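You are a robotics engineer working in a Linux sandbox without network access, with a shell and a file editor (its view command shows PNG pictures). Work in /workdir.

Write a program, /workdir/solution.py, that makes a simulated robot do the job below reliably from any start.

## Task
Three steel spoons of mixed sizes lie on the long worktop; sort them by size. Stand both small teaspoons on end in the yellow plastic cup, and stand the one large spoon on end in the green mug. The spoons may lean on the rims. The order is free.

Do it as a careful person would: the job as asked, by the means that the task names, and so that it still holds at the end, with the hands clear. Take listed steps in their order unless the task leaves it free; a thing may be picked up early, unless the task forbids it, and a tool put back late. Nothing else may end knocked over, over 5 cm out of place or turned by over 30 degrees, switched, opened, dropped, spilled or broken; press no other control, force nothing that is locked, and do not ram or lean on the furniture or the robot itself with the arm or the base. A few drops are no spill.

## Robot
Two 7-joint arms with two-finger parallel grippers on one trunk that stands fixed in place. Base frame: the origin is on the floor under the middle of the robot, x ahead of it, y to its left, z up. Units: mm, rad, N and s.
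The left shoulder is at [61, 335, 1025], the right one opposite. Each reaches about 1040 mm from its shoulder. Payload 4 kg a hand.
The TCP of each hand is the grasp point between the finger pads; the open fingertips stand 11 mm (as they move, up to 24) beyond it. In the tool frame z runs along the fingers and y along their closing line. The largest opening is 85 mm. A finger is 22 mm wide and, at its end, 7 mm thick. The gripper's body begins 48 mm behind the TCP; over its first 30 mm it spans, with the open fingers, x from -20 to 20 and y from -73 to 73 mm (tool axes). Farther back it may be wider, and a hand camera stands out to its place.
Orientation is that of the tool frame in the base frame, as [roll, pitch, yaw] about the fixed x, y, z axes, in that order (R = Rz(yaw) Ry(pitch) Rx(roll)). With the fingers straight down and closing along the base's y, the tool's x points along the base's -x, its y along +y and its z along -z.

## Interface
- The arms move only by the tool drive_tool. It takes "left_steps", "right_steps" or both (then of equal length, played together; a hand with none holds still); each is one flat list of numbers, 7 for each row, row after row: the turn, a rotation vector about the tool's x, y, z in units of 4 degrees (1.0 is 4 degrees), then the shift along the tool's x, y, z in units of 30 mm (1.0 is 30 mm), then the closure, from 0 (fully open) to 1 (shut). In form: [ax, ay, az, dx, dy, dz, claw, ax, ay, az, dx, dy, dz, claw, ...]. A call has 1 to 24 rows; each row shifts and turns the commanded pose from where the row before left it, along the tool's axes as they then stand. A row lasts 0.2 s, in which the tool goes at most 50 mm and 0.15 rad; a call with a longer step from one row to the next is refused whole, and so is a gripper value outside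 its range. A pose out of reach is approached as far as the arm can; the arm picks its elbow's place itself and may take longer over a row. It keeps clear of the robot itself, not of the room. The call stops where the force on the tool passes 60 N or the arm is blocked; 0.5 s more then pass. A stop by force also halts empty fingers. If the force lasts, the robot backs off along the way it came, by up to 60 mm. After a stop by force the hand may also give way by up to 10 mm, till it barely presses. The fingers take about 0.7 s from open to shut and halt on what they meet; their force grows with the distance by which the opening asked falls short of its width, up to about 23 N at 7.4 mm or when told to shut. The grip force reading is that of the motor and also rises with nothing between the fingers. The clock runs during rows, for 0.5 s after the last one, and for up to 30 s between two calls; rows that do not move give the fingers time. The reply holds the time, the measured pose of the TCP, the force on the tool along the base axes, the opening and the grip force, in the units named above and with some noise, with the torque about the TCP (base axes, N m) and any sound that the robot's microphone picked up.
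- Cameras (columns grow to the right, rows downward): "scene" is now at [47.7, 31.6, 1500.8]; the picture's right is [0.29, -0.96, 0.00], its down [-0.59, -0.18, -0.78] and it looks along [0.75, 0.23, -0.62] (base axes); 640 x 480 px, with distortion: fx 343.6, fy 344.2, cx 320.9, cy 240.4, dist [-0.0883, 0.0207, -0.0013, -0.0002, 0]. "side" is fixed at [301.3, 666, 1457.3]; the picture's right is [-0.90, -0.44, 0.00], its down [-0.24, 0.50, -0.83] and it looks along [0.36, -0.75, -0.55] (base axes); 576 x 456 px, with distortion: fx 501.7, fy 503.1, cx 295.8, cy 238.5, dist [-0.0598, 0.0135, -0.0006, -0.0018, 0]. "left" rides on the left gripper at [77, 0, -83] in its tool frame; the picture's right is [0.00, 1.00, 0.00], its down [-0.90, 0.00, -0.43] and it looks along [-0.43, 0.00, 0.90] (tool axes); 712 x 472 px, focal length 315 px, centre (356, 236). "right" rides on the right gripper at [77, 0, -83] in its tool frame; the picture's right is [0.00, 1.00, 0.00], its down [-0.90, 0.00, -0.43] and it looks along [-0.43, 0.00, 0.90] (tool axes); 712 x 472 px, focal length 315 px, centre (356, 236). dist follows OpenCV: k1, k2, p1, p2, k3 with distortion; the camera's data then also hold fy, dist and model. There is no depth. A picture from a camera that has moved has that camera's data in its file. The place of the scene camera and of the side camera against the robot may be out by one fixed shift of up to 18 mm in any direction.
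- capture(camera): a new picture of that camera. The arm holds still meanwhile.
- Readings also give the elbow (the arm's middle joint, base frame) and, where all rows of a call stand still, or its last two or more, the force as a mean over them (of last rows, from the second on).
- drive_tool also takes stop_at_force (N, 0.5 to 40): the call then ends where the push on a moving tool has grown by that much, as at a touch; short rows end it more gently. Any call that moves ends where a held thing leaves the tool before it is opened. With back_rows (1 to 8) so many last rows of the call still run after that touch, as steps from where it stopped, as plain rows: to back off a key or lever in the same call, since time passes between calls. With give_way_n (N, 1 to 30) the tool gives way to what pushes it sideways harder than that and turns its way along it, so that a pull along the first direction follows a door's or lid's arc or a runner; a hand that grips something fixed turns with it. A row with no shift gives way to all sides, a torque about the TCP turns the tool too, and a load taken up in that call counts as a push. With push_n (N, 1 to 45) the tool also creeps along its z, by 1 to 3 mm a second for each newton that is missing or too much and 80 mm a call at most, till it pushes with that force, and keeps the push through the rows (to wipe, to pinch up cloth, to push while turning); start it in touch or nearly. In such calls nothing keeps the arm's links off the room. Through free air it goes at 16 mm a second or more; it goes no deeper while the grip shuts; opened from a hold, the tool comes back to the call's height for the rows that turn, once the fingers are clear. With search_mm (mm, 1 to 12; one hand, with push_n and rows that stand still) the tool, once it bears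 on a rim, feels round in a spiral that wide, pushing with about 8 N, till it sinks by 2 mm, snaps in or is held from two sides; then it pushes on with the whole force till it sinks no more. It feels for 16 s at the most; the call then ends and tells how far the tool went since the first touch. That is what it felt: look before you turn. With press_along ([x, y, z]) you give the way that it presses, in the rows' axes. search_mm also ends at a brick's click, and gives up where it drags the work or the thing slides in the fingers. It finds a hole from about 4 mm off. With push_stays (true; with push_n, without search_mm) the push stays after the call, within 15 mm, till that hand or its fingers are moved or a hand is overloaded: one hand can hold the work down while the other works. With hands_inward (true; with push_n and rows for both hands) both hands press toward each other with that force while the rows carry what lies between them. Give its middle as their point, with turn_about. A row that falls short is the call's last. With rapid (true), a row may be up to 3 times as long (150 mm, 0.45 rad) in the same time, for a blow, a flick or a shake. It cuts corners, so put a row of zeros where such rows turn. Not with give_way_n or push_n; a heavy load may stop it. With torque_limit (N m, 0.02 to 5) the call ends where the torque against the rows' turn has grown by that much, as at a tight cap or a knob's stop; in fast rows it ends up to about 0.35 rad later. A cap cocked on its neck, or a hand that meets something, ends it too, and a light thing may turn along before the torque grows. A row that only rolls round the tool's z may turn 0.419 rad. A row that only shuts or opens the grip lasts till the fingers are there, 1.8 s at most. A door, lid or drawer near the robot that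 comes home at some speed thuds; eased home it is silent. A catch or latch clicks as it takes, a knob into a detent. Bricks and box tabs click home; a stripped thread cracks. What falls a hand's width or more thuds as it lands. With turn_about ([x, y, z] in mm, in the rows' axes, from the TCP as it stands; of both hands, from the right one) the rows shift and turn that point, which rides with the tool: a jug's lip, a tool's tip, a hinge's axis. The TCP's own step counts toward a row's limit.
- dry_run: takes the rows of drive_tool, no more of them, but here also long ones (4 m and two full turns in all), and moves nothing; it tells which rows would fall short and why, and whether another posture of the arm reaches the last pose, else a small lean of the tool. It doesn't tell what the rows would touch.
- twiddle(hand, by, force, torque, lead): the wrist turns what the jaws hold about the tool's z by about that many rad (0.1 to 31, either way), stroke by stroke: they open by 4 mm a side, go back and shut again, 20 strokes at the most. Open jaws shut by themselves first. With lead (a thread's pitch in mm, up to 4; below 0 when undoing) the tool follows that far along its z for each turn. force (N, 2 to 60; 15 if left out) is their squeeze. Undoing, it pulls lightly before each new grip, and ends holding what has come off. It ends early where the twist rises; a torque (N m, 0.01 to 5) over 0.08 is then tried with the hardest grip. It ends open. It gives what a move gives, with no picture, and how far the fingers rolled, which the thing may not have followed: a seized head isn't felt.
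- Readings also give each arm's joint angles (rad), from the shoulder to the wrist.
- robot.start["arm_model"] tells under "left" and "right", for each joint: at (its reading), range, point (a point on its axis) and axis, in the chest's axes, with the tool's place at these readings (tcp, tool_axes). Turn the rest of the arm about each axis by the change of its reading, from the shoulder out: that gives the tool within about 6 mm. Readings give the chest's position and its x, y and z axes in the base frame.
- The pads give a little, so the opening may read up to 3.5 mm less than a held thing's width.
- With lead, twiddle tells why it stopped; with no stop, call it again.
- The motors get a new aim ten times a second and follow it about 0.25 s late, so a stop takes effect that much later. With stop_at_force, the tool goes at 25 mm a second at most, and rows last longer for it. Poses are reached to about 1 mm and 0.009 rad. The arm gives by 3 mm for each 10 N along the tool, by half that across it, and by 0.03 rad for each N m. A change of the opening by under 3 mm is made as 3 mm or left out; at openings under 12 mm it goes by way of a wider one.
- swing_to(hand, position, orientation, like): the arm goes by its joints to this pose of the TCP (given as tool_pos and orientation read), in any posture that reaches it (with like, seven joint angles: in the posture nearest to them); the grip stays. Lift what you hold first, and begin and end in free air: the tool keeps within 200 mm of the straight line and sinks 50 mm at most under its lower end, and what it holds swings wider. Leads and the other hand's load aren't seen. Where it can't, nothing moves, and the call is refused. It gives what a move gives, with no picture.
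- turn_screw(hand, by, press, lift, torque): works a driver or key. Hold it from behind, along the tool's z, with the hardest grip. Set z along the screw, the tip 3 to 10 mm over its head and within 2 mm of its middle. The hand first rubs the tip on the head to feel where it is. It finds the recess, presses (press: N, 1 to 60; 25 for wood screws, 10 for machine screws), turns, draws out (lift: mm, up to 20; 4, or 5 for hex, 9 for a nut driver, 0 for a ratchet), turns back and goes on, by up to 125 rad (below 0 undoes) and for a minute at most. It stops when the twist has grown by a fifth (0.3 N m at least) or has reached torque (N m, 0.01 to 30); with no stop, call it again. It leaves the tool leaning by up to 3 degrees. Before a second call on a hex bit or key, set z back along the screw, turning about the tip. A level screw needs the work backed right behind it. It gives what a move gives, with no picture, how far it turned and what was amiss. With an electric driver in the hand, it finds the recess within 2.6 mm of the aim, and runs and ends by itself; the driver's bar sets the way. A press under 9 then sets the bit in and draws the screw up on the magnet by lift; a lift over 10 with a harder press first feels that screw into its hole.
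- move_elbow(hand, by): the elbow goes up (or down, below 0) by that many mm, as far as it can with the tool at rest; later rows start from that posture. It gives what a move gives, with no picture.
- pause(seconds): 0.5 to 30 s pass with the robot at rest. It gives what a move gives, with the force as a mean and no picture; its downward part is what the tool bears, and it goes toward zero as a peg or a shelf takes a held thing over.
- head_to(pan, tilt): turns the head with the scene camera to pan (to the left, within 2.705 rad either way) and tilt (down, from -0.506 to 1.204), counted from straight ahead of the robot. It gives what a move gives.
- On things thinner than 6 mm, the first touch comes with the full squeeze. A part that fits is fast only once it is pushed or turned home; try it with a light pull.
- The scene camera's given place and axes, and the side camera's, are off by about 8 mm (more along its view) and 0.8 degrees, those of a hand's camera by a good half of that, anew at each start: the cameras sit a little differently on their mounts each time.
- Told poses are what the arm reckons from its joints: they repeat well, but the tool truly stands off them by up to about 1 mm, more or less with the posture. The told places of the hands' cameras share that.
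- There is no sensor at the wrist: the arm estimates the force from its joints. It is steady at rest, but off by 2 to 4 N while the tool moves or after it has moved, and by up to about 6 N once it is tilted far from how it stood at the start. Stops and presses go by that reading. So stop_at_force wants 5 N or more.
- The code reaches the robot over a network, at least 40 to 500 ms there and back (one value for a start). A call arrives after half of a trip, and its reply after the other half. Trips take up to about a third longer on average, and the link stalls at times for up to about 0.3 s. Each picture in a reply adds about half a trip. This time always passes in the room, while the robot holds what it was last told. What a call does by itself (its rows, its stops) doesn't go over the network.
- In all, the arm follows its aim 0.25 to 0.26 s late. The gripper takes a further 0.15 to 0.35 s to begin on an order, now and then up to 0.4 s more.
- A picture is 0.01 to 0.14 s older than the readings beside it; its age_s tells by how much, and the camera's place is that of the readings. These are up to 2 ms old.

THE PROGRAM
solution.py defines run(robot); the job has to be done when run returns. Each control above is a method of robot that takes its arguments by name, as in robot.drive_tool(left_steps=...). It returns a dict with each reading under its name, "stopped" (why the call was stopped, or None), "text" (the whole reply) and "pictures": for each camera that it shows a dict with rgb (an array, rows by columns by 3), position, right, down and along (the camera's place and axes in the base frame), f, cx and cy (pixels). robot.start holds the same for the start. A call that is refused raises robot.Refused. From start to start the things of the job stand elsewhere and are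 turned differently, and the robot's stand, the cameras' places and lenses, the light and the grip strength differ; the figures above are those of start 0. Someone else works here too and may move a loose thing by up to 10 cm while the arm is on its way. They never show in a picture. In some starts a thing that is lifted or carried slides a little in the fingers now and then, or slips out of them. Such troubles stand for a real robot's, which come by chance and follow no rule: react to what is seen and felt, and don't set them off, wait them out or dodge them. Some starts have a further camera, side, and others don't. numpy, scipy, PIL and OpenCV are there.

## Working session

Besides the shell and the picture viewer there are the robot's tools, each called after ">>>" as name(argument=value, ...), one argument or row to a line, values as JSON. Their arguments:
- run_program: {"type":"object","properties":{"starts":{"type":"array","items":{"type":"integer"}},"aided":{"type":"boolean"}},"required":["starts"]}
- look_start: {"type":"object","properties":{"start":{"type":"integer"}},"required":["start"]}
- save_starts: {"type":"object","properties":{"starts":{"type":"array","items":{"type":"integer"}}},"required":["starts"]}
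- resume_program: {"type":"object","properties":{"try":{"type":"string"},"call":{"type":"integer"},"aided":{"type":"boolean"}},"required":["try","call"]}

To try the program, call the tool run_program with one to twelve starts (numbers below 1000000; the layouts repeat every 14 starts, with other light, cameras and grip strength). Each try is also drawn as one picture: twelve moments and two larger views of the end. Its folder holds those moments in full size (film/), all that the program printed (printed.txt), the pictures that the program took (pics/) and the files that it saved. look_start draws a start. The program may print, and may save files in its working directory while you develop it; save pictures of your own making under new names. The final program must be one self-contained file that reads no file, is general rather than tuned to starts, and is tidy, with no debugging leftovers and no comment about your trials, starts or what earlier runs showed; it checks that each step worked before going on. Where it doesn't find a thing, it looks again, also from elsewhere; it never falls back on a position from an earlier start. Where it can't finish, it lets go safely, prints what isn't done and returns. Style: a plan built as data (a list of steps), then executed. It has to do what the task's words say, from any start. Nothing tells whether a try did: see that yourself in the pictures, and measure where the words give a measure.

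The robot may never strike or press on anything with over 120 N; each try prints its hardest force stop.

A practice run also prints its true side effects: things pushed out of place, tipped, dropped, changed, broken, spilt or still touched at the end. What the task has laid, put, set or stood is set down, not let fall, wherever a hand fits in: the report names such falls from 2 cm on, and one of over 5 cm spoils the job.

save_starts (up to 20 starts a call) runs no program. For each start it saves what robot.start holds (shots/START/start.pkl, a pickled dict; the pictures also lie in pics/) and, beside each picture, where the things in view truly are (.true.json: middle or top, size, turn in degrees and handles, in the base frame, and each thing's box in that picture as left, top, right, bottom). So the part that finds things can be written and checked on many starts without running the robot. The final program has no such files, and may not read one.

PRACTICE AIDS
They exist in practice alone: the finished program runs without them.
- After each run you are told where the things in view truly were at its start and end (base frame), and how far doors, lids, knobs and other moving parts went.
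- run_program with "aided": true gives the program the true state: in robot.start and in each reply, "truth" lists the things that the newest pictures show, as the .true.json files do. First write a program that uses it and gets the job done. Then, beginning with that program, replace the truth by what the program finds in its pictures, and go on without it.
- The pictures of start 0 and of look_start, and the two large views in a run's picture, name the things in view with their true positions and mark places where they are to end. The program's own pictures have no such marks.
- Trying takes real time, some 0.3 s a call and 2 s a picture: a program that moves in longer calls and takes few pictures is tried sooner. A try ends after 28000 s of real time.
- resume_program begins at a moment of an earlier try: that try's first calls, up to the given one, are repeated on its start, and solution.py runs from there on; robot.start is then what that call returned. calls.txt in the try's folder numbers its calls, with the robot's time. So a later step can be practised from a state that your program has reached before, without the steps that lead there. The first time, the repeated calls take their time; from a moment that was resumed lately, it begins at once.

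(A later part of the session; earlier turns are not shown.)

```bash
cd /workdir; ls; ls src dev runs; cat dev/build.sh; cat src/a_geometry.py src/b_views.py
```

```text
dev
pics
runs
shots
solution.py
src
start0
v
dev:
build.sh
cam.py
common.py
explore1.py
explore2.py
explore3.py
kin.py
mont.py
t1.py
t2.py
t3.py
t4.py
t5.py
t6.py
t7.py
t8.py
wrap.py

runs:
002_start0
003_start0
004_start0
005_start0
005_start1
005_start2
005_start3
005_start4
005_start5
005_start6
006_start10
006_start11
006_start12
006_start13
006_start7
006_start8
006_start9

src:
a_geometry.py
b_views.py
c_things.py
d_arm.py
e_planner.py
f_job.py
#!/bin/bash
cd /workdir
cat src/*.py > solution.py
[ "$1" = final ] || cat dev/wrap.py >> solution.py
python3 -c "import ast;ast.parse(open('solution.py').read())"
"""Stand two teaspoons in the yellow cup and the large spoon in the green mug."""
import itertools
from dataclasses import dataclass, field

import cv2
import numpy as np
from numpy import radians as rad
from scipy import ndimage
from scipy.optimize import least_squares
from scipy.spatial.distance import cdist
from scipy.spatial.transform import Rotation

SIDE = {"left": 1, "right": -1}
UP = np.array([0.0, 0.0, 1.0])


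class Trouble(Exception):
    """A step did not work."""


# ---------------------------------------------------------------- geometry

def unit(vector):
    return np.asarray(vector, float) / np.linalg.norm(vector)


def heading(angle):
    return np.array([np.cos(angle), np.sin(angle), 0.0])


def wrap(angle):
    return (angle + np.pi) % (2 * np.pi) - np.pi


def rigid(shift=(0, 0, 0), turn=(0, 0, 0)):
    """A 4x4 pose from a shift and a rotation vector."""
    pose = np.eye(4)
    pose[:3, :3] = cv2.Rodrigues(np.array(turn, float))[0]
    pose[:3, 3] = shift
    return pose


def apply(pose, points):
    return np.asarray(points, float) @ pose[:3, :3].T + pose[:3, 3]


def turn_between(start, end):
    """The rotation vector from one pose to another, in the axes of the first."""
    return Rotation.from_matrix(start[:3, :3].T @ end[:3, :3]).as_rotvec()


def tool_pose(position, azimuth, tilt):
    """Fingers tilted from straight down toward an azimuth, the camera on top."""
    return (rigid(position, UP * azimuth) @ rigid(turn=(0, -tilt, 0))
            @ rigid(turn=(np.pi, 0, 0)))


def shifted(pose, shift):
    return rigid(shift) @ pose


def glide(start, end, step=20.0, turn=0.1, long_way=False):
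    """Poses on a straight line; the fingers swing the short way and roll either way round."""
    target = start[:3, :3].T @ end[:3, 2]
    axis = np.cross(UP, target)
    swing = axis / (np.linalg.norm(axis) + 1e-12) * np.arccos(np.clip(target[2], -1, 1))
    roll = turn_between(start @ rigid(turn=swing), end)[2]
    if long_way:
        roll -= 2 * np.pi * np.sign(roll)
    shift = end[:3, 3] - start[:3, 3]
    count = int(max(np.linalg.norm(shift) / step, np.hypot(np.linalg.norm(swing), roll) / turn)) + 1
    return [shifted(start, shift * part) @ rigid(turn=swing * part) @ rigid(turn=UP * roll * part)
            for part in np.arange(1, count + 1) / count]


def through(poses, step=20.0, turn=0.1):
    """The poses on straight lines from the first of these through the others."""
    return [pose for start, end in zip(poses, poses[1:]) for pose in glide(start, end, step, turn)]


# ---------------------------------------------------------------- pictures

class View:
    """A picture of a hand's camera, with the pose that it was taken from."""

    def __init__(self, hand, picture, mounts):
        self.hand, self.mounts = hand, mounts
        self.rgb = np.asarray(picture["rgb"], np.uint8)
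        self.grey = cv2.cvtColor(self.rgb, cv2.COLOR_RGB2GRAY).astype(np.float32)
        self.lens = np.array([[picture["f"], 0, picture["cx"]],
                              [0, picture["f"], picture["cy"]], [0, 0, 1]])
        self.told = np.eye(4)
        self.told[:3] = np.column_stack(
            [picture[key] for key in ("right", "down", "along", "position")])
        self.open_sight = ~self.fingers()
        self.cues = None

    @property
    def pose(self):
        return self.told @ self.mounts[self.hand]

    def fingers(self):
        """The wide dark patches that reach in from the picture's lower edge."""
        smooth = cv2.GaussianBlur(self.grey, (0, 0), 1.5)
        dark = smooth < 0.5 * np.percentile(smooth, 70)
        dark[:int(0.55 * len(dark))] = False
        labels = ndimage.label(ndimage.binary_opening(dark, np.ones((9, 9))))[0]
        rooted = np.isin(labels, labels[-2][labels[-2] > 0])
        return ndimage.binary_dilation(rooted, iterations=6)

    def read(self, worktop):
        """Work out the cues for spoons: edges and odd colour, each with where it counts."""
        colour = cv2.GaussianBlur(np.log(self.rgb.astype(np.float32) + 25), (0, 0), 0.6)
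        pixels = np.indices(self.grey.shape)[::-1].reshape(2, -1).T
        ground = self.on_plane(pixels, worktop.height)
        ahead = (ground - self.pose[:3, 3]) @ self.pose[:3, 2] > 0
        surface = self.open_sight & (ahead & (worktop.margin(ground) > 0)).reshape(self.grey.shape)
        self.cues = np.float32(np.dstack([
            edge_directions(colour, self.open_sight), self.open_sight,
            oddness(colour, surface), surface]))
        return self

    def project(self, points):
        """Pixels of base-frame points; those behind the camera fall outside."""
        seen = apply(np.linalg.inv(self.pose), points) @ self.lens.T
        return np.where(seen[..., 2:] > 1, seen[..., :2] / np.maximum(seen[..., 2:], 1), -1e4)

    def weight(self, points):
        """How much this view counts at a place: fully from nearby, little from afar."""
        return np.minimum(1, 400 / np.linalg.norm(points - self.told[:3, 3], axis=-1)) ** 4

    def on_plane(self, pixels, height):
        pose = self.pose
        rays = np.c_[pixels, np.ones(len(pixels))] @ (pose[:3, :3] @ np.linalg.inv(self.lens)).T
        return pose[:3, 3] + rays * ((height - pose[2, 3]) / rays[:, 2:])

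    def sample(self, image, points):
        """An image's values where a two-dimensional array of points shows in it."""
        pixels = self.project(points).astype(np.float32)
        return cv2.remap(np.asarray(image, np.float32), pixels, None, cv2.INTER_LINEAR)


def edge_directions(colour, mask):
    """The doubled angle of the edge at each pixel, as a vector of length 1 at most."""
    across, down = (cv2.Scharr(colour, -1, *order) for order in ((1, 0), (0, 1)))
    xx, yy, xy = (cv2.GaussianBlur(part.mean(axis=2), (0, 0), 0.7)
                  for part in (across ** 2, down ** 2, across * down))
    floor = 1.5 * np.median((xx + yy)[mask]) + 1e-6
    return np.dstack([yy - xx, -2 * xy]) * (mask / (xx + yy + floor))[..., None]


def oddness(colour, surface):
    """From 0 to 1: how unlike the surface around it each pixel's colour is."""
    if surface.mean() < 0.05:
        return np.zeros(surface.shape)
    filled = np.where(surface[..., None], colour, np.median(colour[surface], axis=0))
    small = cv2.resize(filled, None, fx=1 / 8, fy=1 / 8, interpolation=cv2.INTER_AREA)
    offset = colour - cv2.resize(ndimage.median_filter(small, (17, 17, 1)), colour.shape[1::-1])
    usual = sample = offset[surface][::7]
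    for _ in range(4):
        weights = np.linalg.inv(np.cov(usual.T) + 1e-7 * np.eye(3))
        distance = (sample @ weights * sample).sum(axis=1)
        usual = sample[distance <= 1.3 * min(9, np.percentile(distance, 80))]
    odd = (offset @ weights * offset).sum(axis=2)
    return surface * odd / (odd + 5 * np.median(distance) + 1e-6)


def plane_grid(low, high, step, height):
    x, y = np.meshgrid(np.arange(low[0], high[0], step), np.arange(low[1], high[1], step),
                       indexing="ij")
    return np.dstack([x, y, np.full(x.shape, height)])


def matched_pixels(views):
    """For each pair of views, the features that they share on one plane."""
    sift, matcher = cv2.SIFT_create(1500, contrastThreshold=0.015), cv2.BFMatcher()
    found = [sift.detectAndCompute(view.grey.astype(np.uint8), view.open_sight.astype(np.uint8))
             for view in views]
    for i, j in itertools.combinations(range(len(views)), 2):
        (spots_i, marks_i), (spots_j, marks_j) = found[i], found[j]
        if min(len(spots_i), len(spots_j)) < 30:
            continue
        pairs = np.array([(*spots_i[a.queryIdx].pt, *spots_j[a.trainIdx].pt)
                          for a, b in matcher.knnMatch(marks_i, marks_j, k=2)
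                          if a.distance < 0.75 * b.distance])
        if len(pairs) < 30:
            continue
        kept = cv2.findHomography(pairs[:, :2], pairs[:, 2:], cv2.RANSAC, 1.5)[1].ravel() > 0
        if kept.sum() >= 25:
            yield views[i], views[j], pairs[kept][::max(1, kept.sum() // 40)]


def calibrate(views, mounts):
    """Correct the cameras' mounts till the views agree; returns the worktop's height."""
    matches = list(matched_pixels(views))
    if len(matches) < 3:
        raise Trouble("the worktop could not be measured")
    spread = np.tile([2.5, 2.5, 2.5, 0.006, 0.006, 0.006], 2)

    def misfit(values):
        for hand, error in zip(SIDE, (values[1:] * spread).reshape(2, 6)):
            mounts[hand] = rigid(error[:3], error[3:])
        gaps = [(a.on_plane(pairs[:, :2], values[0]) - b.on_plane(pairs[:, 2:], values[0]))[:, :2]
                for a, b, pairs in matches]
        return np.r_[np.concatenate(gaps).ravel() / 2, values[1:]]

    guess = np.r_[views[0].told[2, 3] - 350, np.zeros(12)]
    best = least_squares(misfit, guess, loss="soft_l1", x_scale="jac").x
    misfit(best)
    return best[0]


class Worktop:
    """The worktop's height, and where its surface was seen to be bare."""
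    LOW, HIGH, STEP = np.array([300.0, -1000.0]), np.array([1300.0, 1000.0]), 2.0
    CLUTTER_HEIGHT = 170.0

    def __init__(self, views, height):
        self.height = height
        grid = plane_grid(self.LOW, self.HIGH, self.STEP, height)
        patterns = []
        for view in views:
            flat = view.sample(cv2.GaussianBlur(view.grey, (0, 0), 0.7), grid)
            detail = cv2.GaussianBlur(flat, (0, 0), 0.6) - cv2.GaussianBlur(flat, (0, 0), 2)
            detail /= np.sqrt(cv2.GaussianBlur(detail ** 2, (0, 0), 2.5) + 0.3)
            patterns.append(detail * (view.sample(view.open_sight, grid) > 0.99))
        agreement = np.max([cv2.blur(a * b, (11, 11))
                            for a, b in itertools.combinations(patterns, 2)], axis=0)
        labels = ndimage.label(ndimage.binary_opening(agreement > 0.5, iterations=5))[0]
        bare = ndimage.binary_fill_holes(labels == 1 + np.argmax(np.bincount(labels.ravel())[1:]))
        self.inset = self.STEP * (ndimage.distance_transform_edt(bare)
                                  - ndimage.distance_transform_edt(~bare)) - 11
        cells = grid[self.inset > 0]
        self.span = np.percentile(cells[:, 1], [0.1, 99.9])
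        front = np.percentile(cells[:, 0], 1)
        self.elbow_room = self.STEP * ndimage.distance_transform_edt(bare | (grid[..., 0] < front + 60))

    def lookup(self, chart, points):
        cells = np.moveaxis((np.asarray(points)[..., :2] - self.LOW) / self.STEP, -1, 0)
        return ndimage.map_coordinates(chart, cells.reshape(2, -1), order=1,
                                       mode="nearest").reshape(cells.shape[1:])

    def margin(self, points):
        """How far within the bare surface each point lies; below 0 outside it."""
        return self.lookup(self.inset, points)

    def gap(self, points):
        """Each point's distance from the unknown things behind and beside the bare surface."""
        clutter = np.hypot(self.lookup(self.elbow_room, points),
                           np.maximum(points[..., 2] - self.height - self.CLUTTER_HEIGHT, 0))
        return np.min([clutter, points[..., 1] - self.span[0], self.span[1] - points[..., 1]], axis=0)
```

```bash
cd /workdir; cat src/c_things.py src/d_arm.py
```

```text
# ---------------------------------------------------------------- spoons

# The shape of a spoon that lies bowl up, in fractions of its length from the handle's end.
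HANDLE_END, BOWL_START, BOWL_HALF_WIDTH, BOWL_TAPER = 0.03, 0.69, 0.103, 0.12
PROFILE = ([0.0, 0.08, 0.16, 0.24, 0.32, 0.42, 0.53, 0.62, 0.68, 1.0],
           [0.014, 0.009, 0.011, 0.021, 0.037, 0.058, 0.079, 0.090, 0.085, 0.068])
HALF_WIDTH = ([0.03, 0.11, 0.24, 0.37, 0.50, 0.61, 0.67],
              [0.029, 0.031, 0.030, 0.025, 0.020, 0.016, 0.016])
LENGTH = {"teaspoon": 140.0, "large spoon": 189.0}
PLAIN_SPOON = 0.55


def spoon_outline():
    """Points on the outline of a spoon of length 1, and the outline's direction there."""
    shaft = np.linspace(HANDLE_END + 0.01, BOWL_START - 0.03, 24)
    width = np.interp(shaft, *HALF_WIDTH)
    cap, ring = rad(np.linspace(120, 240, 7)), rad(np.linspace(-155, 155, 44))
    middle, half = (1 + BOWL_START) / 2, (1 - BOWL_START) / 2
    strokes = [np.c_[shaft, width][::-1],
               np.c_[HANDLE_END * (1 + np.cos(cap)), HANDLE_END * np.sin(cap)],
               np.c_[shaft, -width],
               np.c_[middle + half * np.cos(ring),
                     BOWL_HALF_WIDTH * np.sin(ring) * (1 - BOWL_TAPER * np.cos(ring))]]
    strokes = [np.c_[stroke, np.interp(stroke[:, 0], *PROFILE)] for stroke in strokes]
    directions = np.vstack([np.gradient(stroke, axis=0) for stroke in strokes])
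    return np.vstack(strokes), directions / np.linalg.norm(directions, axis=1)[:, None]


OUTLINE, ALONG_OUTLINE = spoon_outline()
IN_BOWL = OUTLINE[:, 0] > BOWL_START
INSIDE = OUTLINE + np.cross(UP, ALONG_OUTLINE) * np.where(IN_BOWL, 0.025, 0.012)[:, None]
OUTSIDE = OUTLINE - np.cross(UP, ALONG_OUTLINE) * 0.045


@dataclass
class Spoon:
    """Its pose has the origin under the handle's end, x toward the bowl and z up."""
    kind: str
    pose: np.ndarray
    score: float = 0.0

    @property
    def length(self):
        return LENGTH[self.kind]

    def local(self, fraction):
        """Points on its middle line, in its own frame."""
        height = np.interp(fraction, *PROFILE)
        return self.length * np.stack([fraction, 0 * height, height], axis=-1)

    def at(self, fraction):
        return apply(self.pose, self.local(fraction))


def spoon_scores(views, length, poses, on_worktop):
    """How well the views show a spoon at each of the poses: by its edges, and its colour."""
    turns = poses[:, :3, :3].transpose(0, 2, 1)
    outline, inside, outside = (length * points @ turns + poses[:, None, :3, 3]
                                for points in (OUTLINE, INSIDE, OUTSIDE))
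    total, seen = np.zeros((2, *outline.shape[:2]))
    for view in views:
        dx, dy = np.moveaxis(view.project(outline + ALONG_OUTLINE @ turns) - view.project(outline), -1, 0)
        cosine, sine, visible = np.moveaxis(view.sample(view.cues, outline)[..., :3], -1, 0)
        match = ((dx * dx - dy * dy) * cosine + 2 * dx * dy * sine) / (dx * dx + dy * dy + 1e-9)
        if on_worktop:
            inner, outer = view.sample(view.cues, inside), view.sample(view.cues, outside)
            match += inner[..., 3] - (outer[..., 3] + 0.3 * (1 - outer[..., 4])) * inner[..., 4]
        weight = view.weight(outline.mean(axis=(0, 1)))
        total, seen = total + weight * match, seen + weight * visible
    handle, bowl = (total[:, part].sum(axis=1) / np.maximum(seen[:, part].sum(axis=1), 0.6 * part.sum())
                    for part in (~IN_BOWL, IN_BOWL))
    return 0.25 * (handle + bowl) + 0.5 * np.minimum(handle, bowl)


def fit_spoon(views, spoon, freedoms, about=0.5, counts=(5, 5, 5, 3), on_worktop=True):
    """The best pose near a spoon's; freedoms gives how far each of its six axes may go."""
    pivot = rigid(spoon.local(about))
    pose, reach = spoon.pose @ pivot, np.array(freedoms, float)
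    for count in counts:
        steps = np.array(list(itertools.product(
            *(np.linspace(-r, r, count) if r else [0] for r in reach))))
        moves = np.tile(np.eye(4), (len(steps), 1, 1))
        moves[:, :3, :3] = Rotation.from_rotvec(steps[:, 3:]).as_matrix()
        moves[:, :3, 3] = steps[:, :3]
        scores = spoon_scores(views, spoon.length, pose @ moves @ np.linalg.inv(pivot), on_worktop)
        pose, reach = pose @ moves[np.argmax(scores)], reach * 1.6 / (count - 1)
    return Spoon(spoon.kind, pose @ np.linalg.inv(pivot), scores.max())


def spoon_guesses(views, worktop, low, high, step=2.0):
    """Rough poses of whatever has the shape of a lying spoon within a box on the worktop."""
    grid = plane_grid(low, high, step, worktop.height + 9)
    cues = sum(view.sample(cv2.GaussianBlur(view.cues, (0, 0), 0.8), grid) * view.weight(grid)[..., None]
               for view in views)
    odd = np.float32((cues[..., 3] - 0.25 * cues[..., 4]) / (cues[..., 4] + 1e-3))
    allowed = worktop.margin(grid) > 0
    yaws = rad(np.arange(0, 360, 6))
    for kind, length in LENGTH.items():
        size, maps = int(0.56 * length / step), []
        for yaw in yaws:
            kernel = np.zeros((2 * size + 1, 2 * size + 1), np.float32)
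            for points, sign in ((INSIDE, 1), (OUTSIDE, -1)):
                cells = apply(rigid(turn=UP * yaw), points - [0.5, 0, 0])[:, :2] * length / step
                np.add.at(kernel, tuple(np.rint(cells + size).astype(int).T), sign / len(cells))
            maps.append(cv2.filter2D(odd, -1, kernel, borderType=cv2.BORDER_CONSTANT) * allowed)
        maps = np.array(maps)
        peaks = maps == ndimage.maximum_filter(maps, (7, 13, 13), mode=("wrap", "constant", "constant"))
        for k, i, j in sorted(np.argwhere(peaks & (maps > 0.08)), key=lambda at: -maps[tuple(at)])[:25]:
            middle = [*grid[i, j, :2], worktop.height]
            yield Spoon(kind, rigid(middle, UP * yaws[k]) @ rigid((-length / 2, 0, 0)))


def find_spoons(views, worktop, low, high):
    """The spoons that lie within a box on the worktop, the plainest first."""
    rough = [fit_spoon(views, guess, (6, 4, 0, 0, 0, 0.07), counts=(5, 3))
             for guess in spoon_guesses(views, worktop, low, high)]
    fitted = [fit_spoon(views, spoon, (4, 2, 0, 0, 0, 0.03)) for spoon in rough if spoon.score > 0.3]
    found, line = [], np.linspace(0, 1, 20)
    for spoon in sorted(fitted, key=lambda spoon: -spoon.score):
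        overlaps = (np.mean(cdist(spoon.at(line), other.at(line)).min(axis=1) < 10) for other in found)
        if spoon.score > PLAIN_SPOON and max(overlaps, default=0) < 0.3:
            found.append(spoon)
    return found


# ---------------------------------------------------------------- cup and mug

@dataclass
class Vessel:
    """An upright cup; foot is the point on the worktop under its middle."""
    name: str
    top_radius: float
    foot_radius: float
    height: float
    floor: float
    handle_reach: float
    stick_out: float
    foot: np.ndarray = None
    handle: float = 0.0
    holds: list = field(default_factory=list)

    def coloured(self, view):
        colour = np.log(cv2.GaussianBlur(view.rgb, (0, 0), 0.8) + 12.0)
        red, green, blue = np.moveaxis(colour - np.median(colour[::8, ::8], axis=(0, 1)), -1, 0)
        if self.name == "green mug":
            return (green - red > 0.3) & (green - blue > 0.1)
        return (green - blue > 0.4) & (np.abs(red - green) < 0.5 * (green - blue))

    def wall(self, view, foot):
        """Where its coloured wall would show in a view."""
        circle = np.array([heading(angle) for angle in rad(np.arange(0, 360, 12))])
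        rim = view.project(foot + UP * self.height + circle * self.top_radius)
        base = view.project(foot + UP * 2 + circle * self.foot_radius)
        mask = np.zeros(view.grey.shape, np.uint8)
        if np.abs(np.r_[rim, base]).max() < 5000:
            cv2.fillConvexPoly(mask, cv2.convexHull(np.int32(16 * np.r_[rim, base])), 1, shift=4)
            if self.name == "green mug":
                cv2.fillConvexPoly(mask, np.int32(16 * rim), 0, shift=4)
        return (mask > 0) & view.open_sight

    def locate(self, views, height):
        """Its foot as the views show it, or None if they don't show it standing."""
        masks = [self.coloured(view) for view in views]

        def counts(foot):
            walls = [self.wall(view, foot) for view in views]
            return np.sum([(np.count_nonzero(wall & mask), np.count_nonzero(wall))
                           for wall, mask in zip(walls, masks)], axis=0)

        def score(foot):
            return counts(foot) @ [2, -1]

        guesses = []
        for view, mask in zip(views, masks):
            _, _, stats, centres = cv2.connectedComponentsWithStats(np.uint8(mask))
            for blob in 1 + np.argsort(-stats[1:, cv2.CC_STAT_AREA])[:2]:
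                middle = view.on_plane(centres[[blob]], height + self.height / 2)[0]
                guesses.append(middle - UP * self.height / 2)
        if not guesses:
            return None
        foot = max(guesses, key=score)
        for step in (16, 8, 8, 4, 4, 2, 2, 1, 1):
            foot = max([foot] + [foot + step * heading(angle) for angle in rad(np.arange(0, 360, 45))],
                       key=score)
        matched, expected = counts(foot)
        return foot if matched > max(400, 0.7 * expected) else None

    def find_handle(self, views):
        angles = rad(np.arange(0, 360, 10))
        spots = self.foot + np.array([[heading(angle) * (self.handle_reach - inset) + UP * z
                                       for inset, z in ((5, 55), (7, 45), (8, 68), (16, 76), (18, 30))]
                                      for angle in angles])
        votes = sum(view.sample(self.coloured(view) & ~self.wall(view, self.foot), spots) for view in views)
        self.handle = angles[np.argmax(votes.sum(axis=1))]

    def gap(self, points):
        """Each point's distance from it, its handle and the spoons that stand in it."""
        offset = points - self.foot
        radial, over = np.hypot(offset[..., 0], offset[..., 1]), offset[..., 2] - self.height
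        gaps = [np.hypot(np.maximum(radial - self.top_radius, 0), np.maximum(over, 0))]
        if self.handle_reach:
            ear = heading(self.handle) * (self.handle_reach - 18) + UP * np.clip(offset[..., 2:], 35, 65)
            gaps.append(np.linalg.norm(offset - ear, axis=-1) - 20)
        if self.holds:
            gaps.append(np.hypot(np.maximum(radial - self.top_radius - 0.55 * self.stick_out, 0),
                                 np.maximum(over - self.stick_out, 0)))
        return np.min(gaps, axis=0)


def vessels():
    return {"teaspoon": Vessel("yellow cup", 35.8, 26.7, 100.0, 5.0, 0.0, 40.0),
            "large spoon": Vessel("green mug", 38.2, 35.2, 95.0, 8.0, 77.0, 85.0)}


# ---------------------------------------------------------------- arms

FULL_OPENING = 85.0
FINGERTIP, FINGER_HALF_WIDTH = 24.0, 11.0
WRIST = np.array([0.0, 0.0, -310.0])
# Balls that cover a hand: x, y, z in the tool frame, and the radius. The fingers come first.
HAND_BALLS = np.array([
    (0, 14, 13, 12), (0, -14, 13, 12), (0, 20, -22, 20), (0, -20, -22, 20),
    (0, 40, -62, 25), (0, -40, -62, 25), (0, 0, -100, 45), (77, 0, -83, 26), (50, 0, -112, 25),
    (55, 25, -158, 35), (55, -25, -158, 35), (-45, 0, -125, 28),
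    (0, 0, -170, 48), (0, 0, -235, 48), (0, 0, -310, 55)], float)
FINGER_BALLS = 4


class Arm:
    """One arm: its kinematics, its moves and its camera."""

    def __init__(self, robot, hand, readings, mounts):
        self.robot, self.hand, self.readings, self.mounts = robot, hand, readings, mounts
        model = robot.start["arm_model"][hand]
        chest = rigid(robot.start["chest position"])
        chest[:3, :3] = np.transpose(robot.start["chest axes"])
        self.rest = np.array(model["at"])
        self.limits = np.transpose(model["range"]) + [[0.05], [-0.05]]
        self.points = apply(chest, model["point"])
        self.axes = np.array([unit(chest[:3, :3] @ axis) for axis in model["axis"]])
        self.tool = chest @ rigid(model["tcp"])
        self.tool[:3, :3] = chest[:3, :3] @ np.transpose(model["tool_axes"])
        self.shoulder = self.points[1]
        self.opening = FULL_OPENING

    @property
    def pose(self):
        turn = Rotation.from_euler("xyz", self.readings[self.hand + "_orientation"])
        return rigid(self.readings[self.hand + "_tool_pos"], turn.as_rotvec())

    @property
    def joints(self):
        return np.array(self.readings[self.hand + "_joint angles"])

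    @property
    def width(self):
        return self.readings[self.hand + "_gripper_width"]

    def chain(self, joints):
        """The tool's pose at these joint angles, with each joint's place and axis."""
        moved, points, axes = np.eye(4), [], []
        for point, axis, angle in zip(self.points, self.axes, joints - self.rest):
            points.append(apply(moved, point))
            axes.append(moved[:3, :3] @ axis)
            link = rigid(point, axis * angle)
            link[:3, 3] -= link[:3, :3] @ point
            moved = moved @ link
        return moved @ self.tool, np.array(points), np.array(axes)

    def stretch(self, pose):
        return np.linalg.norm(apply(pose, WRIST) - self.shoulder)

    def reaches(self, poses, spare=0.0):
        return all(330 < self.stretch(pose) < 725 - spare for pose in poses)

    def posture(self, pose):
        """Joint angles with the elbow up that reach a pose, or None."""
        x, y, _ = apply(pose, WRIST) - self.shoulder
        bearing = np.arctan2(y, x)
        roll = wrap(np.arctan2(pose[1, 0], pose[0, 0]) - bearing)
        side = SIDE[self.hand]
        joints = np.array([-side * bearing, 0.7, 0, 1.1, 0, 1.0, -side * roll])
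        for _ in range(60):
            now, points, axes = self.chain(joints)
            error = np.r_[(pose[:3, 3] - now[:3, 3]) / 300, now[:3, :3] @ turn_between(now, pose)]
            if np.linalg.norm(error) < 1e-3:
                return joints
            jacobian = np.c_[np.cross(axes, now[:3, 3] - points) / 300, axes].T
            change = jacobian.T @ np.linalg.solve(jacobian @ jacobian.T + 1e-3 * np.eye(6), error)
            joints = np.clip(joints + change * min(1, 0.3 / np.abs(change).max()), *self.limits)
        return None

    def command(self, control, **arguments):
        """Run a control and keep its readings; returns why it stopped, or None."""
        try:
            reply = control(**arguments)
        except self.robot.Refused as refusal:
            raise Trouble(f"a move of the {self.hand} arm was refused: {refusal}") from None
        self.readings.update(reply)
        return reply["stopped"]

    def swing(self, pose, joints):
        angles = Rotation.from_matrix(pose[:3, :3]).as_euler("xyz")
        stopped = self.command(self.robot.swing_to, hand=self.hand, position=pose[:3, 3].tolist(),
                               orientation=angles.tolist(), like=joints.tolist())
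        self.check_arrival(pose, stopped)

    def rows(self, poses):
        closure = 1 - self.opening / FULL_OPENING
        rows = [[*turn_between(start, end) / rad(4), *(np.linalg.inv(start) @ end)[:3, 3] / 30, closure]
                for start, end in zip([self.pose, *poses], poses)]
        return {self.hand + "_steps": np.ravel(rows).tolist()}

    def can_follow(self, poses):
        """Whether the robot's own trial finds each of these poses in reach from where it is."""
        some = poses[::-(len(poses) // 24 + 1)][::-1]
        try:
            return "fall short" not in self.robot.dry_run(**self.rows(some))["text"]
        except self.robot.Refused:
            return False

    def follow(self, poses):
        for first in range(0, len(poses), 24):
            part = poses[first:first + 24]
            self.check_arrival(part[-1], self.command(self.robot.drive_tool, **self.rows(part)))

    def move(self, *poses, step=20.0):
        self.follow(through([self.pose, *poses], step))

    def feel(self, pose, step, force):
        """Move slowly toward a pose, at most till something is touched; returns the way left."""
        step = max(step, np.linalg.norm(pose[:3, 3] - self.pose[:3, 3]) / 23)
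        self.command(self.robot.drive_tool, stop_at_force=force, **self.rows(glide(self.pose, pose, step)))
        return np.linalg.norm(pose[:3, 3] - self.pose[:3, 3])

    def check_arrival(self, pose, stopped):
        if stopped:
            raise Trouble(f"the {self.hand} arm was stopped: {stopped}")
        if (np.linalg.norm(pose[:3, 3] - self.pose[:3, 3]) > 8
                or np.linalg.norm(turn_between(pose, self.pose)) > 0.06):
            raise Trouble(f"the {self.hand} arm fell short")

    def grip(self, opening):
        self.opening = opening
        self.command(self.robot.drive_tool, **self.rows([self.pose] * 2))

    def look(self):
        picture = self.robot.capture(camera=self.hand)["pictures"][self.hand]
        return View(self.hand, picture, self.mounts)
```

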